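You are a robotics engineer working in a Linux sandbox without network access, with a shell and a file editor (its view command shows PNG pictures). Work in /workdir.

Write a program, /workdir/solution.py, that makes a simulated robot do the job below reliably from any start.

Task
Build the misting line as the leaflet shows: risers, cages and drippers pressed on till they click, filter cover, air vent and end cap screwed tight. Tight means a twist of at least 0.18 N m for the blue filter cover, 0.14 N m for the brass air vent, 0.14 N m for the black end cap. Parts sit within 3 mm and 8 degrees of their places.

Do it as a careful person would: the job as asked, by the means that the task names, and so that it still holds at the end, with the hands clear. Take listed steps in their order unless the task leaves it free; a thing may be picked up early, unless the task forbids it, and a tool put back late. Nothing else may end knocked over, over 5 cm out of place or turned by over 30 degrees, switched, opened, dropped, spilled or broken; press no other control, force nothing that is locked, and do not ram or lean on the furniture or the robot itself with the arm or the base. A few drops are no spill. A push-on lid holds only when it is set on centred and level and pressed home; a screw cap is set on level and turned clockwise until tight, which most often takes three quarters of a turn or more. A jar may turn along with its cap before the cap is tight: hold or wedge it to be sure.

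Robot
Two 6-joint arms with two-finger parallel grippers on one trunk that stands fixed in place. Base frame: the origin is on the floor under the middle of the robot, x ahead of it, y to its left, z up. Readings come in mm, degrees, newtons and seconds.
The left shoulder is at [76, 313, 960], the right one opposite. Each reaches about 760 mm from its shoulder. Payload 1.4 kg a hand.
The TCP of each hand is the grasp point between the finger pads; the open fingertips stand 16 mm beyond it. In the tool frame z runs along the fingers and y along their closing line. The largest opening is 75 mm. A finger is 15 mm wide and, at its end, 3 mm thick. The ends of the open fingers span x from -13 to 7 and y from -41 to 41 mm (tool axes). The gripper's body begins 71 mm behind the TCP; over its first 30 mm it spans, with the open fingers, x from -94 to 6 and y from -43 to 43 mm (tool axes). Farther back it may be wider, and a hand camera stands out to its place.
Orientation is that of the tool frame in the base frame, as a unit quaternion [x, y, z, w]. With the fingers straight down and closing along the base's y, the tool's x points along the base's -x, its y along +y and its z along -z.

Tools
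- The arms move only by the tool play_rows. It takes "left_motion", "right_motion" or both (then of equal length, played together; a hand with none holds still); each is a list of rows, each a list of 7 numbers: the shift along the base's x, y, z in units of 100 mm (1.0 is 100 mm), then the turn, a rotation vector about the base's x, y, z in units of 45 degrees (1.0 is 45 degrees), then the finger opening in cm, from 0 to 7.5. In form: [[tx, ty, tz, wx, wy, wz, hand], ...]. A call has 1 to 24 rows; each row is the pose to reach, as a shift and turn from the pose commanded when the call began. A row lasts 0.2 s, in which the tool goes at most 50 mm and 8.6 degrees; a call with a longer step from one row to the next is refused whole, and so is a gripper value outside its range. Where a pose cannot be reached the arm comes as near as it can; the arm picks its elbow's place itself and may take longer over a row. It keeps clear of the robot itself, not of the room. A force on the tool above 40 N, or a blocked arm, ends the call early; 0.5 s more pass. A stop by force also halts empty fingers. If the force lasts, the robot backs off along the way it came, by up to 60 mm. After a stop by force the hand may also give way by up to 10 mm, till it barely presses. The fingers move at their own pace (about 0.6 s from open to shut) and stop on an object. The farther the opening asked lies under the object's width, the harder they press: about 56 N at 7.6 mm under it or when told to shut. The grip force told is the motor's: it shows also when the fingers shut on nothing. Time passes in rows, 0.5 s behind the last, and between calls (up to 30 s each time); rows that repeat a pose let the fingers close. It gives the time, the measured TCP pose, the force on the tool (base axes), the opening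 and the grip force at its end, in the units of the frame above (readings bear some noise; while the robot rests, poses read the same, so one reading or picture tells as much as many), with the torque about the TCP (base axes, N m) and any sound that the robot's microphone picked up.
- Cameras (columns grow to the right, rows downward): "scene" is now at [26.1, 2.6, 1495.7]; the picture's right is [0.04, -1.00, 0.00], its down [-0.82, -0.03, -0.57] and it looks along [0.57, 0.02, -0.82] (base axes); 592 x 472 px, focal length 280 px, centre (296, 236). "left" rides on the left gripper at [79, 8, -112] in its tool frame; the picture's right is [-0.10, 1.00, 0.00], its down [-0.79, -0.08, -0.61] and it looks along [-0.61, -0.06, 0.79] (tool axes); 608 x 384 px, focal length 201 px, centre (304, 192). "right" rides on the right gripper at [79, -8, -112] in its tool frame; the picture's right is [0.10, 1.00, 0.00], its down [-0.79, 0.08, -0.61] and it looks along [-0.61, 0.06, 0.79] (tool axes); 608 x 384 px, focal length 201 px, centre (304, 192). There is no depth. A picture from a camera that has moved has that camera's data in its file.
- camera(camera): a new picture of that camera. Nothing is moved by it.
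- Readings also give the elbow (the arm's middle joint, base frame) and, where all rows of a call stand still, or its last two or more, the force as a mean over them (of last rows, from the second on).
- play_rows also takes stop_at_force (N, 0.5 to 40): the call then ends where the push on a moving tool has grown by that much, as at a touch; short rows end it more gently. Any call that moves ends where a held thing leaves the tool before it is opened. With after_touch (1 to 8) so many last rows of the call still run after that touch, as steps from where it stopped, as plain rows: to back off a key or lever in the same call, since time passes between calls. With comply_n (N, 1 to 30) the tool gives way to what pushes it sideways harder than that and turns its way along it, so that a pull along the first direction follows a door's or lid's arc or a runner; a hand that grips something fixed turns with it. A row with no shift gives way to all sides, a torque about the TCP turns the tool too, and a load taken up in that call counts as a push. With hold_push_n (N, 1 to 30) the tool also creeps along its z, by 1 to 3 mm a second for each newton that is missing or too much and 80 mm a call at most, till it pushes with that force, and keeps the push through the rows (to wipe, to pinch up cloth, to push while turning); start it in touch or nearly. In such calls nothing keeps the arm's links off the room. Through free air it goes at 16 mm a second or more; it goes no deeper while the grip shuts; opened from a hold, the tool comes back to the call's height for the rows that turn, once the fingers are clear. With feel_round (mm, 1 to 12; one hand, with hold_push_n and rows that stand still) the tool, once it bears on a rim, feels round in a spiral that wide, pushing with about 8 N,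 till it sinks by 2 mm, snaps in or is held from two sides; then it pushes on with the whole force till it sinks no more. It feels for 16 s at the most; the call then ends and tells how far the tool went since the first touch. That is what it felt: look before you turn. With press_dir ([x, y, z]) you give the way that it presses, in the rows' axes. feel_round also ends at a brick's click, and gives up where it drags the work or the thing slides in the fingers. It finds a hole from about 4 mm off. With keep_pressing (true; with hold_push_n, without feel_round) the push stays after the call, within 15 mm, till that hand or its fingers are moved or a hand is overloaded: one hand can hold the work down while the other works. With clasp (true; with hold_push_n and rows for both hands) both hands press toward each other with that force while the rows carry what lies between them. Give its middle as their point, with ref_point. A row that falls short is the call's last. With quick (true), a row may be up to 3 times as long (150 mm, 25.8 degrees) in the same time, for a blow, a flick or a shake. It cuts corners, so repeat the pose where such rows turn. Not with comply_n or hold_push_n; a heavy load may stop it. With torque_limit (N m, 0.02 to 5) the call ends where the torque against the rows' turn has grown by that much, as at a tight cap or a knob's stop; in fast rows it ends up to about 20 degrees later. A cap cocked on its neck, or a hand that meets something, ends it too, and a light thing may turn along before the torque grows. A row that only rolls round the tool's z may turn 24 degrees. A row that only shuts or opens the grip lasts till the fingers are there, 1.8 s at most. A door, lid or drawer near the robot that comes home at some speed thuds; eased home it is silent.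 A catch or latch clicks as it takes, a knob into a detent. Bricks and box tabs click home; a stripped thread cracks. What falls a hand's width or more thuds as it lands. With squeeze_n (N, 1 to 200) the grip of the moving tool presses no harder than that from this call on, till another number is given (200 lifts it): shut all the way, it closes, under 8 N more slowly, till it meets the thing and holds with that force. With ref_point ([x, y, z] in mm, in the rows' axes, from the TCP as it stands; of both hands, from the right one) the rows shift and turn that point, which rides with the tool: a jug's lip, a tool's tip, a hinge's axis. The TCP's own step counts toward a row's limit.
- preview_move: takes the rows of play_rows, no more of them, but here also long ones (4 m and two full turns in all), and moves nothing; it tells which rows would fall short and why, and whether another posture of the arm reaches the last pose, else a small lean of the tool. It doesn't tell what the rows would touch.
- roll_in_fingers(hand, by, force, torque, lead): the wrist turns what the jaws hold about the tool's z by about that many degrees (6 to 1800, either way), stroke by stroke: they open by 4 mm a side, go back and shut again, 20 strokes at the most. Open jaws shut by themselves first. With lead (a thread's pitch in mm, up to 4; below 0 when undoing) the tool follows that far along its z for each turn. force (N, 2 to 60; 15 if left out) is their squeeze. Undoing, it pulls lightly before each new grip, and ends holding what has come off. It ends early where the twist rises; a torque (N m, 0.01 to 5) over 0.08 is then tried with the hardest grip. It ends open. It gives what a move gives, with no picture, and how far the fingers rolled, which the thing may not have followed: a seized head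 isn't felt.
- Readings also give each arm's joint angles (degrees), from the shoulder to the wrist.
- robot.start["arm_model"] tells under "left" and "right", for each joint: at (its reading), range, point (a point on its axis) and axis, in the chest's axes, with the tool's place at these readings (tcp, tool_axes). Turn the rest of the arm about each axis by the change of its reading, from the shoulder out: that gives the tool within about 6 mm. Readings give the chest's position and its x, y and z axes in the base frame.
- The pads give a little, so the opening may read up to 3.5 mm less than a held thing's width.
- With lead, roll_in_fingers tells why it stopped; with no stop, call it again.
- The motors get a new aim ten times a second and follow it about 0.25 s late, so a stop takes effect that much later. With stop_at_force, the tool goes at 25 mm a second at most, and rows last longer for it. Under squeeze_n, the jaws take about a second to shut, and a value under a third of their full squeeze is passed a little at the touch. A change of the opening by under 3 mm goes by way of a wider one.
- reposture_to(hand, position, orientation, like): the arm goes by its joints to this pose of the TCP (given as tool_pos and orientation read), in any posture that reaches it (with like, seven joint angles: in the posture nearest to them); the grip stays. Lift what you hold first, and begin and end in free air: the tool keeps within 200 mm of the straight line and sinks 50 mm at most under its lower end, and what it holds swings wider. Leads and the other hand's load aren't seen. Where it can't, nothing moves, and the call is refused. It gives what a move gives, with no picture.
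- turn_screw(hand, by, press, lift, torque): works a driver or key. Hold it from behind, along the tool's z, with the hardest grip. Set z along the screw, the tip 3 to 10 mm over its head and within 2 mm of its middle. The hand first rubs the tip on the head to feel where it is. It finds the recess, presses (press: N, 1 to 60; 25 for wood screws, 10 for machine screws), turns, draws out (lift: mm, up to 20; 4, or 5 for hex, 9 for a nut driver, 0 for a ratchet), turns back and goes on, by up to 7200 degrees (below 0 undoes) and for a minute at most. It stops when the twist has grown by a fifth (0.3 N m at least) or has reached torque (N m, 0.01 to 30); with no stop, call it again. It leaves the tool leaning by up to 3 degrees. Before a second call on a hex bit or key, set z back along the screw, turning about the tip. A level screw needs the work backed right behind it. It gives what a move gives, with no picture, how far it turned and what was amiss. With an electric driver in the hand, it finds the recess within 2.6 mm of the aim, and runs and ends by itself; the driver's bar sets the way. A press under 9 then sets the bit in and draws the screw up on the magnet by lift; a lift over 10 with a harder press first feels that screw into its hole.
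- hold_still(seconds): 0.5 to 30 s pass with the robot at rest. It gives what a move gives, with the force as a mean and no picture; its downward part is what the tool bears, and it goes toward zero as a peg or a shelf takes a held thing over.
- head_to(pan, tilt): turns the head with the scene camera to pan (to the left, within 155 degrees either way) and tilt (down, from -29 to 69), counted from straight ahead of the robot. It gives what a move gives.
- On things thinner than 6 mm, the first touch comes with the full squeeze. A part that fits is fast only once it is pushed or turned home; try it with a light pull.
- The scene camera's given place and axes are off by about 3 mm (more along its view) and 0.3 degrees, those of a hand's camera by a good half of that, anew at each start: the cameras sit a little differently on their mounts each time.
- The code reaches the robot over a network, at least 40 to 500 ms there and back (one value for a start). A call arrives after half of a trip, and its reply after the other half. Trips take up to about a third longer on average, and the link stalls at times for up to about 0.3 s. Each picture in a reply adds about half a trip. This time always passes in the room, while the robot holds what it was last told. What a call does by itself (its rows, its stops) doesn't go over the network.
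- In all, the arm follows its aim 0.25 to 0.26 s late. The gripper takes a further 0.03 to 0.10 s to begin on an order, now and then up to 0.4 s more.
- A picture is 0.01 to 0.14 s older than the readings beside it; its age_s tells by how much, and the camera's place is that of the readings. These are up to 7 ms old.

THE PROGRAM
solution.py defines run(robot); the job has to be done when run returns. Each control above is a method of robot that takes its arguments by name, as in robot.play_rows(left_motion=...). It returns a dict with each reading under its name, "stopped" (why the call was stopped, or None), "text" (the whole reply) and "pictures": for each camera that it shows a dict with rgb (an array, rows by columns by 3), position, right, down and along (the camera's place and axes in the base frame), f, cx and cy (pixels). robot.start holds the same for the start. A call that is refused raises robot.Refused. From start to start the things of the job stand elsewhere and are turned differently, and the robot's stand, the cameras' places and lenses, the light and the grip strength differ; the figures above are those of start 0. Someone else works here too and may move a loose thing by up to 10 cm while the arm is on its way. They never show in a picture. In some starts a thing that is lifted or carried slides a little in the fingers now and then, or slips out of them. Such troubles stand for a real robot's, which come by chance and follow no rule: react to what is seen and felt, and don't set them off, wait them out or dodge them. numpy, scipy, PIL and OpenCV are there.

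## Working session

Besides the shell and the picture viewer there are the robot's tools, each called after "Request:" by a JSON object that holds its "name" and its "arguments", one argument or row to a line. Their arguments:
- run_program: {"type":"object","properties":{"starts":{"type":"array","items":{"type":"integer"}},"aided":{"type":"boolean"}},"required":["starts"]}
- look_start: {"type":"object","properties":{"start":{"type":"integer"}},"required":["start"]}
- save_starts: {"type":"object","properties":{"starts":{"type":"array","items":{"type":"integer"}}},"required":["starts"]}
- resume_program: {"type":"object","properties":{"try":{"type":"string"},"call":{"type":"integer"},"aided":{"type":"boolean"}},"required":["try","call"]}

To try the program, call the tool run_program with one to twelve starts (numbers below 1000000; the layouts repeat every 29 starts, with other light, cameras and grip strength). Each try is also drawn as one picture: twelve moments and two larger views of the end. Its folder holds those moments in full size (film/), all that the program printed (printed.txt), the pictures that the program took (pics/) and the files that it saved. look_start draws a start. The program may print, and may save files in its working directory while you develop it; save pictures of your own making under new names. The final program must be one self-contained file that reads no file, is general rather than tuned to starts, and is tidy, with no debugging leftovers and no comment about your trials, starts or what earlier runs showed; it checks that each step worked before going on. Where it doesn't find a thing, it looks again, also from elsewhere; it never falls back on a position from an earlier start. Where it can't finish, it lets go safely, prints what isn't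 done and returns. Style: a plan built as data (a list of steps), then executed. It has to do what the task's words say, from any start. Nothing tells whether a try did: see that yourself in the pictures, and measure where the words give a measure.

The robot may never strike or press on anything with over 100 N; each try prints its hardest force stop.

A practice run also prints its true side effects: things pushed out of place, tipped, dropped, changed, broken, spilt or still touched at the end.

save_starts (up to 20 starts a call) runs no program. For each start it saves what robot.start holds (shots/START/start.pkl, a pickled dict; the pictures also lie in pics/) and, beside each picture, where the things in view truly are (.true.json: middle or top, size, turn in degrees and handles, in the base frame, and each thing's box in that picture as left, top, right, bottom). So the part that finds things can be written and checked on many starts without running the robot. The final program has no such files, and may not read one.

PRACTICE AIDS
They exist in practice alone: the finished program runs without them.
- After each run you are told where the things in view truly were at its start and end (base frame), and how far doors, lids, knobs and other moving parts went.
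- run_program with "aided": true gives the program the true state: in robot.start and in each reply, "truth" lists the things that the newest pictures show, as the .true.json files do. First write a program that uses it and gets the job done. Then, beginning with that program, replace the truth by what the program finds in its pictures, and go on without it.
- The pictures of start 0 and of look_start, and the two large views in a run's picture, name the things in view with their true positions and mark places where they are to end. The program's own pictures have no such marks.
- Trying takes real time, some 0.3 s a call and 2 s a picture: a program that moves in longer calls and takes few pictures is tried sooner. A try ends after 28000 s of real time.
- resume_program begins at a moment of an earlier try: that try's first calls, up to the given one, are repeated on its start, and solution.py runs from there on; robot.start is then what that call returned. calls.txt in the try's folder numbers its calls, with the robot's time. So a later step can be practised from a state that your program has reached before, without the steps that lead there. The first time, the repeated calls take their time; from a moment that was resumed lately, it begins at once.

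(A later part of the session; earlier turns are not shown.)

```bash
cd /workdir && sed -n 900,1330p solution.py
```

```text
def traces(view, part):
    """Places, the likeliest first, where a picture shows something unexplained of a fallen part's colour and size."""
    patch, area = Patch(view, part, (0, 0), view.corner, 2 if view.camera.parent else 1), side_view(part.kind)[0]
    points = patch.eye + patch.rays * np.minimum(patch.depth, 2000)[:, None]
    edges = np.arange(330, 830, 4), np.arange(-470, 471, 4)
    weights = patch.evidence * patch.depth ** 2 * (points[:, 2] < 800) / 10
    amount = cv2.GaussianBlur(np.histogram2d(*points[:, :2].T, edges, weights=weights)[0], (0, 0), np.sqrt(area) / 8)
    found = []
    for i, j in np.argwhere((amount == cv2.dilate(amount, np.ones((13, 13)))) & (amount > 0.07)):
        spot = np.array([edges[0][i] + 2, edges[1][j] + 2, TABLE])
        spot += (patch.eye - spot) * 12 / (patch.eye[2] - TABLE)
        away = np.linalg.norm(spot[:2] - part.lost_at[:2])
        if away < 330:
            found.append((min(amount[i, j], 0.4) / (1 + (away / 130) ** 2), spot))
    return [spot for _, spot in sorted(found, key=lambda pair: -pair[0])]


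def locate(views, part, spot):
    """The pose near a spot at which a part best explains several pictures together, or None if it explains little."""
    area, centre = side_view(part.kind)
    corners = part.corners(pose(-UP * centre))
    size = np.linalg.norm(corners, axis=1).max()
    near = np.mgrid[-42:43:3, -42:43:3, -54:55:3].reshape(3, -1).T + spot
    near = near[near[:, 2] > TABLE]
    votes = sum(Patch.around(view, part, spot, size + 50).votes(near, 1.3 * size) for view in views)
    middle = near[np.argmax(votes)]
    patches = [Patch.around(view, part, middle, size + 18) for view in views]

    def placed(x):
        return pose(x[:3], rot(x[3:] / size)) @ pose(-UP * centre)

    def loss(x):
        sunk = max(TABLE - 1 - x[2] - (corners @ rot(x[3:] / size)[2]).min(), 0)
        return 0.05 * area * sunk - sum(patch.gain(placed(x))[0] for patch in patches)

    def climb(x, width, count):
        simplex = x + width * np.vstack([np.zeros(6), np.eye(6)])
        return minimize(loss, x, method="Nelder-Mead", options={"initial_simplex": simplex, "maxfev": count}).x

    starts = [np.r_[middle, size * turn_of(R)] for R in AXES]
    for R in AXES:
        on_table = np.abs(near[:, 2] - TABLE + (corners @ R[2]).min()) < 2
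        starts.append(np.r_[near[np.argmax(votes * on_table)], size * turn_of(R)])
    if part.home and part.home[0].known:
        starts.append(np.r_[carry(part.home[0].pose @ part.home[1], UP * centre), 0, 0, 0])
    best = min((climb(x, 2 + size / 8, 60) for x in sorted(starts, key=loss)[:10]), key=loss)
    starts = [best] + sorted((np.r_[best[:3], size * turn_of(R)] for R in AXES), key=loss)[:9]
    starts.append(np.r_[best[:3], size * turn_of(rot(best[3:] / size) @ OVER)])
    starts = sorted((climb(x, 1 + size / 10, 70) for x in starts), key=loss)
    best = min((climb(climb(x, 1.5, 100), 0.8, 100) for x in starts[:3]), key=loss)
    gain, shown = sum(patch.gain(placed(best)) for patch in patches)
    alike = sum(patch.evidence.sum() * np.sum((middle - patch.eye) ** 2) for patch in patches)
    return placed(best) if gain > max(0.3 * shown, 0.5 * alike) and shown > 0.4 * area * len(views) else None


# ---------------------------------------------------------------- the arms

JOINTS = [0, 1, 3, 4, 5, 6]     # the third of the seven readings belongs to no joint
FRICTION = np.radians([0.13, 0.45, 0.15, 0.2, 0.2, 0.15])       # how far each joint trails its aim
STIFFNESS = np.array([80, 80, 80, 10, 10, 10])      # N m per radian
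STRETCHED, BENT = 22 * DEG, 42 * DEG        # the elbow's angle where reach ends, and with reach to spare


class Chain:
    """The nominal kinematics of one arm."""

    def __init__(self, start, side):
        model = start["arm_model"][side]
        chest = pose(start["chest position"], np.transpose(start["chest axes"]))
        self.zero, self.limits = np.radians(model["at"])[JOINTS], np.radians(model["range"])[JOINTS]
        self.points = carry(chest, model["point"])[JOINTS]
        self.axes = unit(np.array(model["axis"])[JOINTS] @ chest[:3, :3].T)
        u, _, v = np.linalg.svd(chest[:3, :3] @ np.transpose(model["tool_axes"]))
        self.tool = pose(carry(chest, model["tcp"]), u @ v)
        self.span = np.linalg.norm(np.diff(self.points[1:4], axis=0), axis=1).sum()

    def forward(self, q):
        """The tool's pose, and a point on each joint's axis with its direction."""
        R, t, points, axes = np.eye(3), np.zeros(3), [], []
        for point, axis, angle in zip(self.points, self.axes, q - self.zero):
            points.append(R @ point + t)
            axes.append(R @ axis)
            R = R @ rot(axis * angle)
            t = points[-1] - R @ point
        return pose(t, R) @ self.tool, np.array(points), np.array(axes)

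    def solve(self, T, q=None):
        """Joint angles for a pose, or None."""
        if q is None:
            q = np.array([self.heading(T[:3, 3]) * self.axes[0, 2], 0.7, 1.4, 0.5, 1.57, 0])
        if np.linalg.norm(carry(T @ inverse(self.tool), self.points[3]) - self.points[1]) > self.span + 110:
            return None
        weight = np.array([1, 1, 1, 200, 200, 200])
        for _ in range(16):
            now, points, axes = self.forward(q)
            error = gap(now, T) * weight
            if np.abs(error).max() < 0.03:
                return q
            J = np.c_[np.cross(axes, now[:3, 3] - points), axes].T * weight[:, None]
            step = np.linalg.solve(J.T @ J + 4 * np.eye(6), J.T @ error)
            q = np.clip(q + step * min(1, 0.5 / np.abs(step).max()), *self.limits.T)
        return None

    def heading(self, point):
        return np.arctan2(*(point - self.points[0])[1::-1])

    def weights(self, q):
        """The torque of gravity on each joint, roughly, in N m."""
        tool, points, axes = self.forward(q)
        masses = [(2, points[1:3].mean(0), 1.3), (3, points[2:4].mean(0), 1.0), (4, points[4], 0.4),
                  (5, points[5], 0.35), (6, carry(tool, [-35, 0, -95]), 0.75)]
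        levers = np.cross(axes, UP)
        return sum(0.00981 * kg * (np.arange(6) < n) * (levers * (at - points)).sum(1) for n, at, kg in masses)


class Arm:
    """Where one hand truly is: its readings, and the joints' offset, play and sag and the stand's shift."""

    parent, known = None, True
    PLAY = 0.12 * DEG

    def __init__(self, world, start, side):
        self.world, self.side, self.chain = world, side, Chain(start, side)
        self.slot, self.errors = world.enrol(self, 21), np.zeros(21)
        self.errors[15] = 0.4 * DEG
        world.cov[self.slot, self.slot] = np.diag(np.r_[
            np.radians([0.4, 0.6, 0.7, 2.5, 1.2, 2.5]), [self.PLAY] * 6, np.radians([0, 0.06, 0.1, 0.3, 0.3, 0.3]),
            7, 7, 5] ** 2)
        self.fingers, self.camera, self.load = Body(world, "fingers"), Body(world, "camera"), None
        self.fingers.put(self, np.eye(4), np.zeros((6, 6)))
        self.q, self.width, self.bias, self.pictures = np.radians(start[side + "_joint angles"])[JOINTS], None, 0, 0
        self.update(start)
        R = self.reading[:3, :3].T @ picture_pose(start["pictures"][side])[:3, :3]
        self.mount = pose((79, 7.7 if side == "left" else -7.7, -112.4), R)
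        self.camera.put(self, self.mount, spread(1.2, 2.2, 0.2, 0.2))
        self.opening, self.lead, self.gripped = self.width, np.zeros(6), None
        world.arms.append(self)

    def update(self, reply):
        """Takes in the readings of a reply; joints that have moved have a new play."""
        side, cov = self.side, self.world.cov
        self.told = pose(reply[side + "_tool_pos"], Rotation.from_quat(reply[side + "_orientation"]).as_matrix())
        self.reading = pose(self.bias + np.zeros(3)) @ self.told
        self.force, self.torque = np.array(reply[side + "_force"]), np.array(reply[side + "_torque"])
        before, self.q = self.q, np.radians(reply[side + "_joint angles"])[JOINTS]
        travel = np.abs(self.q - before)
        kept, play = np.exp(-travel / (1.5 * DEG)), self.slot.start + np.arange(6, 12)
        self.errors[6:12] *= kept
        cov[play] *= kept[:, None]
        cov[:, play] *= kept
        cov[play, play] += (1 - kept ** 2) * self.PLAY ** 2
        cov[play - 6, play - 6] += travel * (0.08 * DEG) ** 2
        if self.width is None or abs(reply[side + "_width"] - self.width) > 0.15:
            self.width = reply[side + "_width"]
            self.fingers.pieces, self.rest = hand_shape(self.width)
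        self.refresh()

    def pictured(self, picture):
        """A picture's own pose is the newest reading; it also shows the bias of the others."""
        self.reading = picture_pose(picture) @ inverse(self.mount)
        self.pictures += 1
        self.bias = self.bias + (self.reading[:3, 3] - self.told[:3, 3] - self.bias) / min(self.pictures, 10)
        self.refresh()

    def bend(self, q):
        return self.errors[:6] + self.errors[6:12] + self.errors[12:18] * self.chain.weights(q)

    def refresh(self):
        bent, self.joints, self.axes = self.chain.forward(self.q + self.bend(self.q))
        self.joints += self.errors[18:]
        self.pose = pose(self.errors[18:]) @ bent @ inverse(self.chain.forward(self.q)[0]) @ self.reading

    def nudge(self, step):
        self.errors += step
        self.refresh()

    def jacobian(self):
        J, twists = np.zeros((6, len(self.world.cov))), np.c_[np.cross(self.joints, self.axes), self.axes].T
        J[:, self.slot] = np.c_[twists, twists, twists * self.chain.weights(self.q), np.eye(6, 3)]
        return J

    def solids(self):
        return [(self.rest, self.pose), ([rod(VAGUE, *self.joints[i:i + 2], 55) for i in (1, 2)], np.eye(4))]

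    def pose_at(self, q):
        return pose(self.errors[18:]) @ self.chain.forward(q + self.bend(q))[0]

    def angles(self, T, near=None, margin=1.0):
        """The joint readings at which the hand truly has the pose T, or None if that is too near a limit."""
        q = self.chain.solve(pose(-self.errors[18:]) @ T, None if near is None else near + self.bend(near))
        if q is not None:
            q = q - self.bend(q - self.bend(q))
            low, high = self.chain.limits.T + margin * np.radians([[3, 3, 3, 3, 8, 3], [-3, -3, -3, -3, -8, -3]])
            if (q > low).all() and (q < high).all() and (margin < 0 or q[2] > STRETCHED + margin * 6 * DEG):
                return q
        return None

    def here(self):
        q = self.angles(self.pose, self.q, margin=-1)
        return self.q if q is None else q

    def aims(self, path, gain):
        """The present aim of the joints, and those along a path, which lead it by what friction takes."""
        q, lead = self.here(), self.lead
        aims = [q + lead]
        for goal in path:
            lead = np.clip(lead + gain * (goal - q), -FRICTION, FRICTION)
            aims.append(goal + lead)
            q = goal
        return aims

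    def along(self, q, poses, margin=0.1):
        """Joint readings from q on through a list of poses, or None."""
        path = [q]
        for T in poses:
            path.append(self.angles(T, path[-1], margin))
            if path[-1] is None:
                return None
        return path[1:]

    def straight(self, q, target, speed=30, margin=0.3):
        start = self.pose_at(q)
        step = gap(start, target)
        rows = max(np.linalg.norm(step[:3]) / speed, np.linalg.norm(step[3:]) / (6.5 * DEG))
        return self.along(q, [moved(start, share * step) for share in eased(rows)], margin)

    def sweep(self, q, goal, arch=0):
        """Joint readings along an even turn of all joints from q to goal, on a way that arches up by so much."""
        def at(share):
            return self.nodded(q + (goal - q) * share, arch * np.sin(np.pi * share))

        poses = [self.chain.forward(at(share))[0] for share in np.linspace(0, 1, 7)]
        steps = np.array([gap(a, b) for a, b in zip(poses, poses[1:])])
        rows = 6 * max(np.linalg.norm(steps[:, :3], axis=1).max() / 36,
                       np.linalg.norm(steps[:, 3:], axis=1).max() / (6.5 * DEG))
        return [at(share) for share in eased(rows)]

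    def nodded(self, q, rise):
        """Joint readings with the hand that much higher, by the shoulder alone: no other joint can stick."""
        tool, points, axes = self.chain.forward(q)
        return q + np.eye(6)[1] * rise / np.cross(axes[1], tool[:3, 3] - points[1])[2]

    def strain(self, q, force):
        """How far the joints' aims must lead q for the hand to push down with that force at the pinch."""
        tool, points, axes = self.chain.forward(q)
        return np.cross(axes, carry(tool, PINCH) - points) @ -UP * force / 1000 / STIFFNESS

    def hold(self, part, local, canted=False):
        """The fingers have centred the part between them. It can still slide, and turn about the pinch."""
        def play(slide, side, roll, pitch):
            at_pinch = adjoint(pose(UP * GRIPS[part.kind][0]))
            return at_pinch @ np.diag([slide, side, slide, roll * DEG, pitch * DEG, 0]) ** 2 @ at_pinch.T

        if canted:
            part.put(self, local, play(1.5, 1.5, 5, 5), play(3, 3, 12, 12))
        else:
            up = unit(local[:3, 2] * [1, 0, 1])
            part.put(self, pose(local[:3, 3] * [1, 0, 1], np.c_[np.cross([0, 1, 0], up), [0, 1, 0], up]),
                     play(0.6, 0.25, 1.0, 1.5), play(2.5, 0.2, 1.0, 6))
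        self.load, self.gripped, part.fitted = part, part.local, False

    def points(self, width=None):
        """Points on the hand and on what it holds, in the tool's frame."""
        points = [hand_points(round(self.width if width is None else width), self.mount[1, 3])]
        if self.load:
            points.append(self.load.corners(self.load.local))
        return np.vstack(points)


def eased(rows):
    """Shares of a way, at most 1 / rows apart, that start and end gently."""
    steps = np.array([0.5] + [1] * max(int(rows), 1) + [0.6, 0.25])
    return steps.cumsum() / steps.sum()


# ---------------------------------------------------------------- moving and looking

HEAD_POSES = ((0, 52), (8, 56), (-8, 48))
# For each hand, the places that it looks at, in the manifold's frame.
LOOKOUTS = (((80, -90), (-70, -90), (170, -170), (-90, 40), (130, 40)),
            ((320, -90), (480, -20), (230, -170), (480, -170), (330, 50)))


class Trouble(Exception):
    """Something went wrong that another attempt may mend."""


class Rig:
    """The robot's controls, kept in step with the model."""

    def __init__(self, robot):
        self.robot, self.world = robot, World()
        self.arms = [Arm(self.world, robot.start, side) for side in ("left", "right")]
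        self.head, self.heard, self.surveyed = Body(self.world, "camera"), "", False
        self.blocked = []       # poses at which a hand has met something that the model lacks

    def call(self, name, **arguments):
        try:
            reply = getattr(self.robot, name)(**arguments)
        except self.robot.Refused as refusal:
            raise Trouble(f"{name} was refused: {refusal}")
        if name != "camera":
            for arm in self.arms:
                arm.update(reply)
        self.heard += str(reply.get("heard", ""))
        return reply

    def turn_head(self, pan, tilt):
        self.call("head_to", pan=pan, tilt=tilt)
        self.head.local = None

    def look(self, arm=None):
        """Takes a picture with a hand's camera, or the head's, and corrects the model by it."""
        name = arm.side if arm else "scene"
        picture = self.call("camera", camera=name)["pictures"][name]
        if arm:
            arm.pictured(picture)
        elif not self.head.known:
            self.head.put(None, picture_pose(picture), spread(2.5, 3.5, 0.35, 0.35))
        view = View(picture, arm.camera if arm else self.head)
        self.world.observe(view)
        return view

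    def send(self, arm, steps, opening=None, **options):
        """Plays rows given as shift and turn from the commanded pose."""
        arm.opening = float(np.clip(arm.opening if opening is None else opening, 0, 75))
        rows = [[*map(float, np.r_[step[:3] / 100, step[3:] / (45 * DEG)]), arm.opening / 10] for step in steps]
        return self.call("play_rows", **{arm.side + "_motion": rows}, **options)

    def follow(self, arm, path, opening=None, lead=2.5, bearing=0, **options):
        """Moves through a list of joint readings; a stop on the way is a Trouble unless an option asks for one."""
        if path is None:
            raise Trouble("out of reach")
        for first in range(0, len(path), 24):
            aims = arm.aims(path[first:first + 24], lead)
            if bearing:
                aims[1:] = [q + arm.strain(q, bearing) for q in aims[1:]]
            poses = [arm.chain.forward(q)[0] for q in aims]
            reply = self.send(arm, [gap(poses[0], T) for T in poses[1:]], opening, **options)
            arm.lead = aims[-1] - arm.here() if bearing else np.clip(aims[-1] - arm.here(), -FRICTION, FRICTION)
            if reply["stopped"]:
                arm.lead = np.zeros(6)
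                if not options:
                    self.blocked.append(arm.pose)
                    raise Trouble(f"the {arm.side} arm was stopped: {reply['stopped']}")
                break
        return reply

    def push(self, arm, q, force):
        """Aims at joint readings, and so far beyond them that the hand bears straight down there with the force."""
        start, strain = arm.here() + arm.lead, arm.strain(q, force)
        aim = q + strain + np.clip(strain, -FRICTION, FRICTION) * (STIFFNESS > 10)
        poses = [arm.chain.forward(start + (aim - start) * share)[0] for share in (0, *eased(4))]
        reply = self.send(arm, [gap(poses[0], T) for T in poses[1:]])
        arm.lead = aim - arm.here()
        if reply["stopped"]:
            raise Trouble(f"the {arm.side} arm was stopped: {reply['stopped']}")

    def nod(self, arm, rise):
        q = arm.here()
        self.follow(arm, [arm.nodded(q, rise * share) for share in eased(2)])

    def relax(self, arm):
        """Takes the strain off the arm: the pose that it has becomes its aim."""
        self.call("reposture_to", hand=arm.side, position=arm.told[:3, 3].tolist(),
                  orientation=Rotation.from_matrix(arm.told[:3, :3]).as_quat().tolist(),
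                  like=np.insert(arm.q / DEG, 2, 0).tolist())
        arm.lead = np.zeros(6)

    def move(self, arm, target, speed=30, opening=None, **options):
        return self.follow(arm, arm.straight(arm.here(), target, speed, margin=0.1), opening, **options)

    def settle(self, arm, target, level, height, tries=5):
        """Corrects the soft arm until it rests at the target, asking less with each try. Tells whether it does."""
        for count in range(tries + 1):
            error = gap(arm.pose, target() if callable(target) else target)
            off = max(np.hypot(*error[:2]) / level, abs(error[2]) / height, np.linalg.norm(error[3:]) / (1.2 * DEG))
            if off < 1 + max(count - 1, 0) * 0.3:
                return True
            if count < tries:
                self.move(arm, moved(arm.pose, error * [0.65, 0.65, 0.5, 0.4, 0.4, 0.4]), 10, lead=0)
        return False

    def grip(self, arm, opening, squeeze=None):
        options = {"squeeze_n": squeeze} if squeeze else {}
        return self.send(arm, [np.zeros(6)] * 3, opening, **options)

    def travel(self, arm, target, opening=None):
        """Goes up, over and down to a pose in free air, above everything that stands loose."""
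        world, q, goal = self.world, arm.here(), arm.angles(target, margin=0.3)
        points = arm.points(max(arm.width, opening or 0))
        tops = [body.corners()[:, 2].max() for body in world.bodies
                if body.known and body.kind != "leaflet" and not body.fitted and body is not arm.load]
        floor = max(tops, default=TABLE + 200) + 20
        if goal is None:
            raise Trouble("out of reach")
        for arch, extra in itertools.product((0, 70, 140), (0, 25, 50, 80, 120)):
            up, down = (self.lifted(arm, at, points, floor + extra) for at in (q, goal))
            over = arm.sweep(up[-1], down[-1], arch)
            if all(world.room(carry(arm.pose_at(at), points), [arm.load]).min() > 11 for at in over[1:-2]):
                if len(up) > 1:
                    self.follow(arm, up[1:])
                return self.follow(arm, arm.sweep(arm.here(), down[-1], arch) + down[::-1], opening)
        raise Trouble("no free way")

    @staticmethod
    def lifted(arm, q, points, floor):
        """The way straight up from q until the points are above the floor, leaning forward where reach runs out."""
        T = arm.pose_at(q)
        rise = floor - carry(T, points)[:, 2].min()
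        if rise > 3:
            for lean in (0, 5, 10, 20):
                top = moved(raised(T, rise), np.r_[0, 0, 0, -T[:3, 1] * lean * DEG])
                path = arm.straight(q, top)
                if path:
                    return [q] + path
        return [q]

    def park(self, arm):
        sign = 1 if arm.side == "left" else -1
        target = pose((320, 420 * sign, 1010), tool_axes(0, 25 * DEG))
        if np.linalg.norm(gap(arm.pose, target)[:3]) > 40:
            self.travel(arm, target)

    def clear_for(self, arm):
        for other in self.arms:
            if other is not arm:
                self.park(other)

    def viewpoint(self, arm, point, distance, swing):
```

```bash
cd /workdir && sed -n 1330,1700p solution.py
```

```text
    def viewpoint(self, arm, point, distance, swing):
        """A pose from which the hand's camera looks down at the point, past the fingers."""
        for tilt in (20, 30, 40, 50, 60):
            R = tool_axes(arm.chain.heading(point) + swing, tilt * DEG)
            sight = unit(R @ arm.mount[:3, :3] @ [0, -0.5, 1])
            T = pose(point - sight * distance - R @ arm.mount[:3, 3], R)
            T = raised(T, max(0, TABLE + 125 - carry(T, arm.points())[:, 2].min()))
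            for up, back in itertools.product((0, 40), (0, 40)):
                at = pose(-back * unit(sight * [1, 1, 0])) @ raised(T, up)
                q = arm.angles(at)
                if q is not None and q[2] > BENT and self.world.room(carry(at, arm.points()), [arm.load]).min() > 28:
                    return at
        return None

    def look_at(self, arm, point, distance, swing=0.0):
        target = self.viewpoint(arm, point, distance, swing)
        if target is None:
            return None
        self.clear_for(arm)
        self.travel(arm, target)
        return self.recognise(self.look(arm))

    def recognise(self, view):
        """Looks for all bodies that are missing or in doubt; those that are seen not to be there are given up."""
        world = self.world
        large = ("manifold", "leaflet") if view.camera.parent else ("manifold",)
        loose = [body for body in world.bodies if not (body.fitted or body.held or body.kind in large and body.known)
                 and (body.kind not in PACKED or any(part.parent is body for part in world.bodies))]
        for body in loose:
            if body.known and body.misses > body.sure and not (body.parent and body.parent.misses):
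                body.not_at = [] if body.sure else body.not_at[-3:] + [body.pose[:2, 3]]
                body.lose()
            elif view.camera.parent and (body.score or 0) > 0.5:
                body.sure = True
        for body in loose:
            if body.fallen or body.tumbled and body.known:
                continue
            if body.home:
                if body.local is None and body.home[0].known and not world.find_at_home(view, body):
                    world.find(view, body)
            elif not body.known or body.missed() or not (body.sure or body.parent):
                world.find(view, body)
        return view

    def survey(self):
        """Finds the kit with the head's camera, then measures it, and the arms, with the hands' cameras."""
        world = self.world
        for arm in self.arms:
            self.park(arm)
        for pan, tilt in HEAD_POSES:
            self.turn_head(pan, tilt)
            self.recognise(self.look())
            if world.line.known:
                break
        else:
            raise Trouble("the manifold isn't in sight")
        for arm, spots in zip(self.arms, LOOKOUTS):
            for distance, spot in zip((300, 260, 230), spots):
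                self.look_at(arm, carry(world.line.pose, [*spot, 0]), distance)
        self.surveyed = True


# ---------------------------------------------------------------- picking and placing

# A hold is the pose of a part in the tool's frame; start and end are the hand's headings at the ends of a carry.
Way = namedtuple("Way", "cost part arm hold start end")
SWINGS = np.radians([0, 6, -6, 12, -12, 25, -25, 40, -40, 55, -55, 70, -70, 90, -90])
TILTS = np.radians([35, 40, 30, 45, 25, 50, 55, 20, 58, 61, 63, 65, 67])
ANY_TILTS = np.radians([side * tilt for tilt in (90, 75, 105, 60, 120, 50, 135, 150, 35) for side in (1, -1)])
CANTS = np.radians([0, -30, 30])
CROSSWISE = np.radians([90, -90, 135, -135, 45, -45])       # ways to lay a part down for a new grip
AWKWARD = 2.8   # the cost from which a carry in two stages is considered
GAPE = 13       # how much wider than a part the fingers open to take it
PARTING = 8     # and to let it go


def holding(kind, tilt, cant=0.0):
    """The hold on an upright part of fingers that lean like that; canted fingers take it lower."""
    R = tool_axes(0, tilt, cant)
    return inverse(pose(UP * (GRIPS[kind][0] - 5 * abs(cant)) - R @ PINCH, R))


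def bringing(hold, foot, heading):
    """The tool's pose that sets a part, held like that, upright with its foot there."""
    R = tool_axes(heading, 0)
    R = aiming(R @ hold[:3, 2], UP) @ R
    return pose(foot - R @ hold[:3, 3], R)


def fit_to_insert(hold):
    """Whether a hold is square, and from the part's top."""
    return abs(hold[1, 2]) < 0.1 and hold[0, 2] < 0 and hold[2, 2] < -0.3


def laid(part, spot, yaw, lean):
    """The pose of a part that leans like that and touches the table, with its middle over a spot."""
    T = pose(R=rot(UP * yaw) @ rot([0, lean, 0])) @ pose(-UP * height_of(part.kind) / 2)
    return pose(spot - UP * part.corners(T)[:, 2].min()) @ T


def remembered(stance):
    """The same function of a hand, a part and a hold, worked out only once for each."""
    known = {}

    def lookup(arm, part, hold):
        key = (arm, part, hold.tobytes())
        if key not in known:
            known[key] = stance(arm, part, hold)
        return known[key]
    return lookup


def headroom(part):
    """How far a part rises above its pinch."""
    return part.corners(part.footing())[:, 2].max() - carry(part.footing(), UP * GRIPS[part.kind][0])[2]


class Handler(Rig):
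    """Picks parts up and brings them to places."""

    def ease(self, arm, T, width, ignore, rise, bend=0):
        """How awkward it is to come straight down to a pose: 0 at best, None if it can't be done."""
        q = arm.angles(T)
        top = None if q is None else arm.angles(raised(T, rise), q)
        if top is None or q[2] < bend:
            return None
        points, share = hand_points(round(width), arm.mount[1, 3]), 1.5
        need = np.minimum(0.2 + 0.12 * np.linalg.norm(points - PINCH - points * [0, 1, 0], axis=1), 11)
        for height in (0, 12, 30, 55, 85):
            share = min(share, (self.world.room(carry(raised(T, height), points), ignore) / need).min())
            if share < 0.5:
                return None
        risk = sum(3 * np.exp(-np.sum((gap(T, at) / [50, 50, 150, 0.8, 0.8, 0.8]) ** 2)) for at in self.blocked)
        return 1.5 - share + risk + (max(0.0, 62 - min(q[2], top[2]) / DEG) / 24) ** 2

    @staticmethod
    def headings(arm, hold, place):
        """The headings to try for a part at a place, the cheapest first, each with its cost."""
        ahead = arm.chain.heading(place[:3, 3])
        if place[2, 2] == 1:
            return [(0.25 * abs(swing), ahead + swing + np.arctan(hold[1, 2] / hold[0, 2])) for swing in SWINGS]
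        poses = [(place @ bringing(hold, 0, heading), heading) for heading in np.radians(range(0, 360, 7))]
        return sorted((2 * abs(T[2, 1]) + 0.25 * np.arccos(np.cos(heading_of(T) - ahead)), heading)
                      for T, heading in poses if T[2, 2] < -0.35 and abs(T[2, 1]) < 0.45)

    def stance(self, arm, part, hold, place, gape=GAPE, rise=40):
        """The cost and the heading of the best way to hold the part at a place, or None."""
        best = None
        for cost, heading in self.headings(arm, hold, place):
            if best and cost > best[0]:
                break
            awkward = self.ease(arm, place @ bringing(hold, 0, heading), GRIPS[part.kind][1] + gape, [part], rise)
            if awkward is not None and (not best or cost + awkward < best[0]):
                best = (cost + awkward, heading)
        return best

    def at(self, place=None):
        """Gives the stances of a hand, a part and a hold at a place, or where the part is."""
        def stance(arm, part, hold):
            return self.stance(arm, part, hold, part.footing() if place is None else place)
        return remembered(stance)

    def way(self, parts, beginning, ending, cant=0.0, tilts=TILTS):
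        """The best Way to carry one of the parts; beginning and ending give the stances at its two ends."""
        best = None
        for tilt, arm in itertools.product(tilts, self.arms):
            cost, hold = 0.6 * abs(abs(tilt) - tilts[0]), holding(parts[0].kind, tilt, cant)
            if best and cost > best.cost:
                continue
            starts = [(beginning(arm, part, hold), part) for part in parts]
            start, part = min([pair for pair in starts if pair[0]], key=lambda pair: pair[0], default=(None, None))
            end = start and ending(arm, part, hold)
            if end and (not best or cost + start[0] + end[0] < best.cost):
                best = Way(cost + start[0] + end[0], part, arm, hold, start[1], end[1])
        return best

    def stock(self, kind):
        return [part for part in self.world.of_kind(kind) if part.known and not part.fitted]

    def around(self, spot):
        """Pictures of a spot from one side after another."""
        arms = sorted(self.arms, key=lambda arm: np.linalg.norm(arm.chain.points[0] - spot))
        swings = np.radians([-40, 0, 40, -70, 70, -20, 20] + self.world.rng.uniform(-10, 10, 7))
        return filter(None, (self.look_at(arm, spot, 190, swing) for arm in arms for swing in swings))

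    def views(self, spots):
        """Pictures of some spots, then of the whole table: with the head's camera, and with the hands'."""
        for spot in spots:
            yield from itertools.islice(self.around(spot), 1)
        for pan, tilt in HEAD_POSES:
            for arm in self.arms:
                self.park(arm)
            self.turn_head(pan, tilt)
            yield self.recognise(self.look())
        for arm, lookouts in zip(self.arms, LOOKOUTS):
            for x, y in lookouts:
                yield from filter(None, [self.look_at(arm, carry(self.world.line.pose, [x, y, 0]), 230)])

    def search(self, kind):
        """Looks around until there is a part of a kind to take, and until any that has fallen is found."""
        parts, examined = self.world.of_kind(kind), []
        for view in self.views([np.r_[part.lost_at[:2], TABLE] for part in parts if part.fallen]):
            for part in parts:
                for spot in traces(view, part)[:2] + [part.lost_at] if part.fallen else ():
                    if part.fallen and all(np.linalg.norm(spot - other) > 25 for other in examined):
                        examined.append(spot)
                        self.examine(part, spot)
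            if self.stock(kind) and not any(part.fallen for part in parts):
                return
        for part in parts:      # what wasn't found as fallen may stand, and the other way round
            part.fallen, part.not_at = not (part.known or part.fallen), []
            part.leeway = 0 if part.known else min(part.leeway + 0.025, 0.12)
        if not self.stock(kind):
            raise Trouble(f"no {kind} is in sight")

    def examine(self, part, spot):
        """Looks at a spot from several sides, to see whether a fallen part is there, and how it lies."""
        views, clear, lost_at = [], 0, part.lost_at
        for view in self.around(spot):
            views.append(view)
            to = spot - view.pose[:3, 3]
            clear += cast(view.solids, view.pose[:3, 3], unit([to]))[0][0] > np.linalg.norm(to) - 20
            if clear == 3:
                break
        place = locate(views, part, spot) if len(views) > 1 else None
        if place is not None and self.world.could_rest(part, place):
            part.tumble(place)
            scores = [part.score or 0 for _ in itertools.islice(self.around(part.corners().mean(0)), 3)]
            if part.known and max(scores, default=0) > 0.42:
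                return part.stand()
            part.local, part.fallen, part.lost_at = None, True, lost_at

    def free_places(self, part, lying=False):
        """Places on the table with room around them, those in easiest reach of both hands first.

        Each is a pair of poses: where the part is let go, and where it comes to rest.
        """
        spots = np.array([(x, y, TABLE) for x in range(370, 560, 15) for y in range(-300, 301, 15)], float)
        room = np.min([self.world.room(spots + [x, y, 8], [part], floor=False)
                       for x, y in ((0, 0), (-25, 0), (0, 22), (0, -22))], axis=0)
        spots = spots[room > 27]
        while len(spots):
            spot = spots[np.argmin(np.linalg.norm(spots[:, :2] - [430, 0], axis=1))]
            spots = spots[np.linalg.norm(spots - spot, axis=1) > 55]
            yield (pose(spot),) * 2
            for yaw in CROSSWISE if lying else ():
                level, tipped = (laid(part, spot, yaw, lean * DEG) for lean in (90, 120))
                if self.world.room(part.corners(level), [part], floor=False).min() > 12:
                    yield from ((level, level), (tipped, level))

    def stopovers(self, part, here, ending, cant):
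        """Carries by way of the table: the cost of each, its first Way, and the place where that ends."""
        tilts = ANY_TILTS if part.tumbled else TILTS
        if self.way([part], here, lambda *_: (0, 0), cant, tilts):
            for place, rest in itertools.islice(self.free_places(part, part.tumbled), 70):
                first = self.way([part], here, self.at(place), cant, tilts)
                second = first and self.way([part], self.at(rest), ending)
                if second:
                    yield first.cost + second.cost + 0.5 + abs(cant) + (place is not rest), first, place

    def route(self, parts, ending):
        """The best Way for one of the parts. Where one carry is too awkward, it ends at a place on the table."""
        here, ending = self.at(), remembered(ending)
        direct = self.way(parts, here, ending)
        best = (direct.cost if direct else np.inf, direct, None)
        for cant, part in itertools.product(CANTS, parts):
            if best[0] > AWKWARD + 2 * (part.tumbled and best[2] is not None):
                options = itertools.islice(self.stopovers(part, here, ending, cant), 5 if part.tumbled else 1)
                best = min([best, *options], key=lambda option: option[0])
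        if best[1] is None:
            raise Trouble(f"no way to bring a {parts[0].kind} to its place")
        return best[1:]

    def approach(self, way):
        """Brings the open fingers down around a part."""
        part, arm, width = way.part, way.arm, GRIPS[way.part.kind][1]
        above = headroom(part) + 22

        def target(height=0.0):
            return raised(part.footing() @ bringing(way.hold, 0, way.start), height)

        self.clear_for(arm)
        self.travel(arm, target(above + 6), width + GAPE)
        planned = part.pose[:3, 3]
        self.recognise(self.look(arm))
        if not part.known or part.misses or np.linalg.norm(part.pose[:3, 3] - planned) > 8:
            raise Trouble(f"the {part.kind} isn't where it was")
        self.settle(arm, target(above), 1.5, 5)
        self.move(arm, target(7), 12)
        self.settle(arm, target(1), 1.0, 1.5)
        self.look(arm)
        if part.missed():
            part.sure = False
            raise Trouble(f"the {part.kind} isn't between the fingers")
        if not self.settle(arm, target(), 0.8, 0.9, 11):
            raise Trouble(f"the hand doesn't come to rest at the {part.kind}")

    def pick(self, way):
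        part, arm = way.part, way.arm
        self.approach(way)
        local, opening, canted = inverse(arm.pose) @ part.pose, arm.opening, abs(way.hold[1, 2]) > 0.1
        self.grip(arm, 0, 200)
        if abs(arm.width + 1.4 - GRIPS[part.kind][1]) > (2.4 if fit_to_insert(way.hold) else 8):
            self.grip(arm, opening)
            self.rise(arm, part)
            part.lose(fallen=True)
            raise Trouble(f"the grip on the {part.kind} is wrong")
        if part.parent and part.parent.kind in PACKED:
            part.parent.loosen(spread(1.5, 0, 0, 1))
        arm.hold(part, local, canted)
        self.move(arm, raised(arm.pose, 24), 8)
        self.inspect(arm)

    def inspect(self, arm):
        """Makes sure that the hand still holds its part, and measures how."""
        part = arm.load
        if arm.width < GRIPS[part.kind][1] / 2:
            raise Trouble(f"the {part.kind} has slipped out")
        self.look(arm)
        if part.missed():
            part.put(arm, arm.gripped, part.slack / 9, 4 * part.slack)
            self.look(arm)
            part.slack = part.slack / 4

    def open_on(self, arm, part):
        self.relax(arm)
        self.grip(arm, max(GRIPS[part.kind][1], arm.width) + PARTING)
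        arm.load = None

    def rise(self, arm, part):
        """Lifts the open fingers off a part, and looks at it."""
        self.move(arm, raised(arm.pose, headroom(part) + 25), 10)
        self.look(arm)

    def set_down(self, arm, place, heading, trusted=True):
        """Lets the held part go on the table. Unless it is trusted and seen to stand, it is to be examined anew."""
        def target(height):
            return raised(place @ bringing(part.local, 0, heading), height)

        part = arm.load
        self.travel(arm, target(22))
        self.inspect(arm)
        self.move(arm, target(3), 8)
        self.settle(arm, target(2), 3, 2)
        self.push(arm, arm.nodded(arm.here(), TABLE - part.corners()[:, 2].min()), 1.5)
        self.open_on(arm, part)
        part.tumble(pose([*part.pose[:2, 3], place[2, 3]], place[:3, :3]))
        part.stand()
        self.rise(arm, part)
        if part.tumbled or part.missed() or not trusted:
            part.lose(fallen=True)


# ---------------------------------------------------------------- fitting

# One part to fit. Its socket is on the manifold, x from the filter, or on the part of an earlier step.
# The part's foot enters the socket at the height mouth and ends at the height seat.
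Step = namedtuple("Step", "name kind host x mouth seat fastening twist", defaults=[0.0])
LAY, CLICK, SCREW = "lay", "click", "screw"
THREAD, PITCH = 6, 2        # how far a cap comes down while it is screwed on, in all and in a turn
TWIST_MARGIN = 0.3          # what the joints' friction may add to a torque reading
ATTEMPTS = 9
STROKE = np.radians(np.arange(-60, 61, 5))
SEARCH = np.mgrid[-4:4.1:0.2, -4:4.1:0.2].reshape(2, -1).T


class Fitter(Handler):
    """Carries out the steps."""

    def __init__(self, robot):
        super().__init__(robot)
```

```bash
cd /workdir && sed -n 1700,2005p solution.py
```

```text
        super().__init__(robot)
        self.parts = {kind: self.world.of_kind(kind)[0] for kind in ("manifold", *PACKED)}

    def socket(self, step, height):
        return carry(self.parts[step.host].pose, [step.x, 0, height])

    def placing(self, step, part):
        """The part's pose from its seat."""
        return pose((-step.x, 0, -step.seat)) @ inverse(self.parts[step.host].pose) @ part.pose

    def overhang(self, step):
        """How far the parts fitted before stand out of the socket."""
        mouth = self.socket(step, step.mouth)
        return max([0] + [part.pose[2, 3] + height_of(part.kind) - mouth[2] for part in self.world.bodies
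                          if part.fitted and np.linalg.norm(part.pose[:2, 3] - mouth[:2]) < 10])

    def ending(self, step):
        def stance(arm, part, hold):
            rise = step.mouth - step.seat + self.overhang(step) + 26
            best = self.stance(arm, part, hold, pose(self.socket(step, step.seat)), PARTING, rise)
            if best and step.fastening == SCREW:
                low, high = self.stroke(arm, part, hold, step, best[1])
                return (best[0] + 2 / (high - low), best[1]) if high - low > 24 * DEG else None
            return best
        return stance

    def fetch(self, step):
        """Gets a part for the step into a hand, by way of the table where no hand reaches both places."""
        for arm in self.arms:
            if arm.load:
                stance = fit_to_insert(arm.load.local) and self.ending(step)(arm, arm.load, arm.load.local)
                if stance:
                    return arm, stance[1]
                self.put_back(arm)
        for _ in range(3):
            if not self.stock(step.kind) or any(part.fallen for part in self.world.of_kind(step.kind)):
                self.search(step.kind)
            way, place = self.route(self.stock(step.kind), self.ending(step))
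            self.pick(way)
            if place is None:
                return way.arm, way.end
            self.set_down(way.arm, place, way.end)
        raise Trouble(f"the {step.kind} can't be brought to its place")

    def put_back(self, arm):
        """Puts the held part into its holder, or on a free spot of the table."""
        part = arm.load
        if part.home and part.home[0].known:
            holder, (x, _, seat) = part.home[0], part.home[1][:3, 3]
            step = Step("", part.kind, holder.kind, x, height_of(holder.kind), seat, LAY)
            stance = self.ending(step)(arm, part, part.local)
            if stance:
                self.insert(arm, step, stance[1])
                self.push_home(arm, step)
                self.open_on(arm, part)
                part.put(*part.home, IN_HOLE)
                return self.rise(arm, part)
        for place, _ in itertools.chain(self.free_places(part), self.free_places(part, lying=True)):
            stance = self.stance(arm, part, part.local, place)
            if stance:
                return self.set_down(arm, place, stance[1], trusted=False)
        raise Trouble(f"there is no place to put the {part.kind} down")

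    def insert(self, arm, step, heading):
        """Brings the held part over its socket and into the mouth."""
        def target(height):
            return bringing(arm.load.local, self.socket(step, step.mouth) + UP * height, heading)

        clear, self.heard = self.overhang(step), ""
        self.travel(arm, target(clear + 24))
        self.inspect(arm)
        if clear:
            self.move(arm, target(clear + 9), 10)
            self.settle(arm, target(clear + 5), 1.0, 2.5)
        self.move(arm, target(8), 8)
        self.settle(arm, target(4.5), 1.2, 2.5, 3)
        chance, drift = np.exp(-0.5 * ((SEARCH @ rot(UP * heading)[:2, :2] / [1.2, 0.7]) ** 2).sum(1)), np.zeros(2)
        for count in range(14):
            if count % 2 == 0:
                self.inspect(arm)
            aim = SEARCH[cv2.GaussianBlur(chance.reshape(41, 41), (0, 0), 2.5).argmax()] - drift
            landed = self.tap(arm, self.socket(step, step.mouth) + [*aim, 0], heading, min(step.mouth - step.seat, 6))
            if landed is None:
                return
            chance *= 1 - 0.7 * np.exp(-(np.linalg.norm(SEARCH - aim - landed, axis=1) / 0.7) ** 4)
            drift += (np.clip(landed, -2, 2) - drift) / min(count + 2, 4)
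        self.move(arm, target(clear + 24), 10)
        if step.name:
            self.put_back(arm)
        raise Trouble(f"the {step.kind} doesn't go in")

    def tap(self, arm, mouth, heading, depth):
        """Touches the part down lightly. If it stays on the rim, lifts it again and tells where it landed."""
        def place():
            return arm.load.pose[:3, 3] - mouth

        landing = arm.angles(bringing(arm.load.local, mouth, heading), arm.here(), margin=0.1)
        if landing is None:
            raise Trouble("out of reach")
        self.settle(arm, lambda: arm.pose_at(arm.nodded(landing, np.clip(place()[2], 2.5, 5))), 0.45, 1.5, 4)
        self.nod(arm, -place()[2] - 3.5)
        touched = place()
        if touched[2] > -0.55 * depth:
            self.push(arm, arm.nodded(arm.here(), -max(touched[2], 0)), 1.5)
        pressed = place()
        if pressed[2] < -0.55 * depth:
            return None
        self.relax(arm)
        self.nod(arm, 4.5 - place()[2])
        return (0.7 * touched + 0.3 * pressed)[:2]

    def push_home(self, arm, step, regrip=True):
        """Presses the part straight down, a little harder each time, until it has clicked or is seen to be down."""
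        def down():
            place = self.placing(step, part)[:3, 3] - UP * rest
            return np.hypot(*place[:2]) < 2.8 and place[2] < (4.5 if step.fastening == LAY else 2.8)

        part, rest, clicks = arm.load, THREAD * (step.fastening == SCREW), step.fastening == CLICK
        seated = bringing(part.local, self.socket(step, step.seat + rest), heading_of(arm.pose))
        self.follow(arm, arm.straight(arm.here(), raised(seated, 2), 5, 0.1), bearing=0.5)
        for force in (2, 4, 7):
            self.push(arm, arm.angles(seated, arm.here(), margin=-1), force)
            if not clicks:
                self.look(arm)
            if "snap" in self.heard if clicks else down():
                return
            if force > 2 and (not clicks or self.placing(step, part)[2, 3] > 6):
                break
        if clicks and regrip:
            self.inspect(arm)
            if down() and (part.score or 0) > 0.5:      # it is cocked in its hole, and rights itself when let go
                self.open_on(arm, part)
                self.grip(arm, 0)
                arm.hold(part, inverse(arm.pose) @ pose(self.socket(step, step.seat + 1)))
                return self.push_home(arm, step, regrip=False)
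        raise Trouble(f"the {step.kind} doesn't go home")

    def stroke(self, arm, cap, hold, step, heading):
        """The headings between which the hand can swing about a cap, with room and with its elbow bent."""
        free = [self.ease(arm, bringing(hold, self.socket(step, step.seat), heading + swing),
                          GRIPS[cap.kind][1] + PARTING, [cap], 12, BENT) is not None for swing in STROKE]
        middle = len(STROKE) // 2
        left, right = ((side + [False]).index(False) for side in (free[middle + 1:], free[middle - 1::-1]))
        return heading + STROKE[middle - right], heading + STROKE[middle + left]

    def swing(self, arm, cap, hold, end, speed, **options):
        """Swings the hand about a cap, to a heading; slowly where the elbow has far to go."""
        start, q = heading_of(arm.pose), arm.here()
        for rows in abs(end - start) / speed / DEG * np.array([1, 1.4, 2]):
            headings = start + (end - start) * eased(rows)
            path = arm.along(q, [bringing(hold, cap.pose[:3, 3], heading) for heading in headings])
            if path is None or np.abs(np.diff(path, axis=0))[:, 2].max() < 0.75 * speed * DEG:
                break
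        return self.follow(arm, path and path + path[-1:] * 2, **options)

    def screw(self, arm, step, cap):
        """Turns a cap clockwise, stroke by stroke, until it is tight. The fingers begin and end open."""
        hold, turned = holding(cap.kind, np.arccos(-arm.pose[2, 2])), 0
        low, high = self.stroke(arm, cap, hold, step, heading_of(arm.pose))
        if high - low < 19 * DEG:
            raise Trouble(f"there is no room to turn the {cap.kind}")
        for count in range(int(1700 * DEG / (high - low + 0.1) * 1.3)):
            self.swing(arm, cap, hold, high, 7)
            if count < 2 or count % 4 == 0:
                self.look(arm)
            self.settle(arm, bringing(hold, cap.pose[:3, 3], high), 1.5, 2.5, 3)
            self.grip(arm, 0)
            if abs(arm.width + 1.4 - GRIPS[cap.kind][1]) > 3:
                self.open_on(arm, cap)
                raise Trouble(f"the grip on the {cap.kind} is wrong")
            start, tight = heading_of(arm.pose), False
            while not tight and heading_of(arm.pose) > low + 12 * DEG:
                if not self.swing(arm, cap, hold, low + 3 * DEG, 5, lead=0, bearing=1.5,
                                  torque_limit=0.3 if turned > 800 * DEG else 0.45)["stopped"]:
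                    break
                tight = self.tighten(arm, step, cap, low)
            turn = start - heading_of(arm.pose)
            turned += turn
            cap.local = raised(cap.local, -min(PITCH * turn / (2 * np.pi), max(self.placing(step, cap)[2, 3], 0)))
            cap.loosen(spread(0, 0.3, 0))
            self.open_on(arm, cap)
            if tight:
                return
        raise Trouble(f"the {cap.kind} doesn't get tight")

    def tighten(self, arm, step, cap, low):
        """Turns on by small steps. Tells whether the twist has risen well above what is asked."""
        for count in range(10):
            if heading_of(arm.pose) < low or count > 3 and arm.torque[2] < 0.15:
                break
            nudge = gap(arm.pose, swung(arm.pose, cap.pose[:3, 3], -2.5 * DEG))
            self.send(arm, [nudge / 2] + [nudge] * 4)
            if arm.torque[2] > step.twist + TWIST_MARGIN:
                return True
        return False

    def begun(self, step):
        """The Way to a cap that an earlier attempt has left on its thread, or None."""
        caps = [cap for cap in self.stock(step.kind) if step.fastening == SCREW and not cap.held
                and np.linalg.norm(self.placing(step, cap)[:3, 3] - UP * THREAD / 2) < THREAD]
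        return self.way(caps, self.at(), self.ending(step)) if caps else None

    def fit(self, step):
        host, seat, way = self.parts[step.host], pose((step.x, 0, step.seat)), self.begun(step)
        if way:
            arm, part = way.arm, way.part
            self.approach(way)
        else:
            arm, heading = self.fetch(step)
            part = arm.load
            self.insert(arm, step, heading)
            self.push_home(arm, step)
            self.open_on(arm, part)
            part.put(host, raised(seat, THREAD), spread(0.3, 0.7, 1), spread(0.5, 1.5, 2))
        if step.fastening == SCREW:
            self.screw(arm, step, part)
        part.put(host, seat, spread(0.4, 1, 1.5), spread(2, 5, 5))
        if step.fastening == CLICK:
            self.accept(step, part)
        self.rise(arm, part)
        if not part.fitted:
            self.confirm(arm, step, part)

    def accept(self, step, part):
        part.fitted, self.parts[step.name] = True, part
        seat = part.local if step.fastening == LAY else pose((step.x, 0, step.seat))
        part.put(part.parent, seat, spread(0.3, 0.3, 0.7))

    def confirm(self, arm, step, part):
        """Makes sure by sight that a part which has been let go sits in its place."""
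        for again in (True, False):
            place = self.placing(step, part)
            if (part.score or 0) > 0.33 and np.linalg.norm(place[:3, 3]) < 3 and place[2, 2] > np.cos(8 * DEG):
                return self.accept(step, part)
            if again:
                self.rise(arm, part)
        if part.missed():
            part.lose(fallen=True)
        raise Trouble(f"the {step.kind} doesn't sit in its place")

    def recover(self, empty):
        """After a trouble: notes what has been lost, lifts the hands clear and, if asked, empties them."""
        for arm in self.arms:
            if arm.load and arm.width < GRIPS[arm.load.kind][1] / 2:
                part, arm.load = arm.load, None
                part.lose(fallen=True)
                self.open_on(arm, part)
            if self.world.room(carry(arm.pose, arm.points()), [arm.load]).min() < 20:
                self.relax(arm)
                if not arm.load and arm.opening == 0:
                    self.grip(arm, max(arm.width + PARTING, 20))
                floor = carry(arm.pose, arm.points())[:, 2].min() + 40
                self.follow(arm, self.lifted(arm, arm.here(), arm.points(), floor))
                self.recognise(self.look(arm))
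            if arm.load and empty:
                self.put_back(arm)

    def carry_out(self, step):
        """Tries a step until it has worked, or too often. Tells whether it is done."""
        for attempt in range(ATTEMPTS):
            try:
                if attempt:
                    self.recover(empty=attempt % 2 == 0)
                if not self.surveyed:
                    self.survey()
                if step.name not in self.parts:
                    self.fit(step)
                return True
            except Trouble as trouble:
                print(f"{step.name}: {trouble}")
        return False

    def leave(self):
        """Puts down what the hands still hold, and takes them clear of everything."""
        for arm in self.arms:
            for last in (False, False, True):
                try:
                    if arm.load and last:
                        self.open_on(arm, arm.load)
                    self.recover(empty=True)
                    self.park(arm)
                    break
                except Trouble as trouble:
                    print(f"{arm.side} hand: {trouble}")


COLOURS = {"green": GREEN_PORT, "yellow": YELLOW_PORT, "blue": BLUE_PORT}
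PLAN = [
    Step("seal", "seal", "manifold", FILTER, 72, 55.5, LAY),
    Step("screen", "screen", "manifold", FILTER, 72, 55, LAY),
    Step("cover", "cover", "manifold", FILTER, 72, 60, SCREW, 0.18),
    Step("end cap", "end cap", "manifold", END, 64, 52, SCREW, 0.14),
    Step("vent", "vent", "manifold", VENT, 63, 51.5, SCREW, 0.14),
    *[Step(f"dripper {n + 1}", "dripper", "manifold", x, 62, 48.5, CLICK) for n, x in enumerate(RED_PORTS)],
    *[Step(f"{colour} riser", f"{colour} riser", "manifold", x, 62, 48.5, CLICK) for colour, x in COLOURS.items()],
    *[Step(f"{colour} nozzle", "nozzle", f"{colour} riser", 0, 87.8, 78.3, LAY) for colour in COLOURS],
    *[Step(f"{colour} spinner", "spinner", f"{colour} nozzle", 0, 28.1, 20, LAY) for colour in COLOURS],
    *[Step(f"{colour} cage", "cage", f"{colour} riser", 0, 87.8, 78.3, CLICK) for colour in COLOURS],
]


def run(robot):
    fitter = Fitter(robot)
    left = list(itertools.dropwhile(fitter.carry_out, PLAN))
    fitter.leave()
    print("Not done: " + ", ".join(step.name for step in left) if left else "The misting line is built.")
```

```bash
cd /workdir && cat tmp/solution_drive.py | head -120; ls runs/047_start4004 | head; wc -l runs/047_start4004/log.txt; grep -n -i "cage" runs/047_start4004/log.txt | tail -80 | cut -c1-220
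```

```text
import sys; sys.path.insert(0,'/workdir/dev')
from drive import drive
def run(robot): drive(robot)
calls.txt
film
film.png
log.pkl
log.txt
pics
printed.txt
solution.py
state
364 runs/047_start4004/log.txt
282:## green cage state 898 t=1764.9 real=1678 cpu=78
284:  [902] hover part=cage:0.67 moved=[0 0 -0]
285:  [907] around part=cage:0.69 off=[1.2 -0.68 -0.69]
288:  [912] held part=cage:0.68 width=27.90 shift=[-0.4 -0.37 1.1 0.4 1.6 -0.38]
289:  [914] trouble step=green cage what=the left arm was stopped: stopped in row 2 (left hand): the held thing left the tool; the commanded pose is now the measured one heard=thud
290:  [914] LOST part=cage:0.68 at=[403.4 -174.0 860.6] heard=thud
294:  [934] hover part=cage:0.73 moved=[0.03 -0.02 0.01]
295:  [939] around part=cage:0.73 off=[-0.08 1.0 -2.5]
298:  [944] held part=cage:0.67 width=27.90 shift=[0.36 0.03 0.23 0.04 0.3 -0.07]
299:  [947] held part=cage:0.69 width=27.90 shift=[0 -0.09 -0.05 0.1 0.09 -0.18]
300:  [955] held part=cage:0.56 width=27.90 shift=[-0.02 -0.04 -0.01 0.02 -0.03 -0.04]
303:  [968] push n=2 at=[0.24 -0.87 -2.4] force=[-3.2 -0.6 1.8] heard=snap part=cage:0.56
304:  [972] left part=cage:0.65 at=[0.18 0.08 0.24] lean=[-0.12 -0.57]
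305:## yellow cage state 972 t=1892.9 real=1795 cpu=93
307:  [975] hover part=cage:0.67 moved=[-0.01 -0 0]
308:  [983] around part=cage:0.54 off=[-0.04 0.35 -5.7]
311:  [989] held part=cage:0.70 width=27.90 shift=[0.71 -0.28 1.0 0.26 0.46 -0.41]
312:  [992] held part=cage:0.59 width=27.90 shift=[-0.08 -0.03 0.09 0.09 0.02 -0.15]
313:  [998] held part=cage:0.55 width=27.90 shift=[-0.04 0 0.13 0.01 0.11 -0.02]
316:  [1010] held part=cage:0.73 width=27.90 shift=[-0.06 -0.01 0.12 0.01 -0.01 -0.02]
319:  [1025] push n=2 at=[0.9 -1.1 -2.2] force=[-0.3 -0.2 3.7] heard=snap part=cage:0.73
320:  [1029] left part=cage:0.62 at=[0.05 -0.31 0.04] lean=[-0.29 0.33]
321:## blue cage state 1029 t=1979.1 real=1874 cpu=97
323:  [1033] hover part=cage:0.45 moved=[0.13 0.01 -0.31]
324:  [1037] around part=cage:0.43 off=[0.35 -0.33 -2.5]
327:  [1043] held part=cage:0.39 width=28.50 shift=[0 0 0 0 0 0]
328:  [1047] held part=cage:0.58 width=28.20 shift=[-1.4 -1.3 1.3 0.89 -2.2 -1.6]
329:  [1055] held part=cage:0.54 width=28.20 shift=[-0.03 0.01 0.03 -0.05 -0.12 0.08]
330:  [1061] trouble step=blue cage what=the left arm was stopped: stopped in row 7 (left hand): the arm was blocked; the commanded pose is now the measured one
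331:  [1066] unseen part=cage:0.24
332:  [1067] held part=cage:0.39 width=27.90 shift=[1.4 1.3 -1.4 -0.84 2.3 1.6]
333:  [1076] held part=cage:0.41 width=27.90 shift=[-2.1 -0.18 -2.8 0.13 0.71 -0.24]
334:  [1081] trouble step=blue cage what=the left arm was stopped: stopped in row 5 (left hand): the arm was blocked; the commanded pose is now the measured one
335:  [1084] put back part=cage:0.28
336:  [1086] unseen part=cage:0.19
337:  [1087] held part=cage:0.48 width=27.90 shift=[7.2 -0.39 -10.2 0.34 14.7 -0.48]
341:  [1113] hover part=cage:0.57 moved=[0.09 -0.06 -0.37]
342:  [1119] around part=cage:0.33 off=[0.13 -0.27 -4.1]
345:  [1124] held part=cage:0.33 width=27.90 shift=[0 0 0 0 0 0]
346:  [1128] held part=cage:0.69 width=27.90 shift=[0.33 -0.01 -0.75 0.02 0.14 -0.02]
350:  [1153] hover part=cage:0.59 moved=[-0.03 -0 0.07]
351:  [1159] around part=cage:0.39 off=[-0.48 0.16 -1.1]
354:  [1167] held part=cage:0.38 width=27.90 shift=[0 0 0 0 0 0]
355:  [1171] held part=cage:0.69 width=27.90 shift=[-0.94 0.39 1.0 -0.25 -2.4 0.58]
356:  [1176] held part=cage:0.55 width=27.90 shift=[0.06 -0.06 -0.14 0.06 -0.09 -0.13]
359:  [1191] held part=cage:0.68 width=27.90 shift=[0.05 -0.03 -0.1 0.04 -0.02 -0.08]
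362:  [1202] push n=2 at=[0.21 0.45 -1.3] force=[0.1 -0.4 2.3] heard=snap part=cage:0.68
363:  [1206] left part=cage:0.61 at=[0.11 -0.07 0.34] lean=[0.25 -0.47]
```

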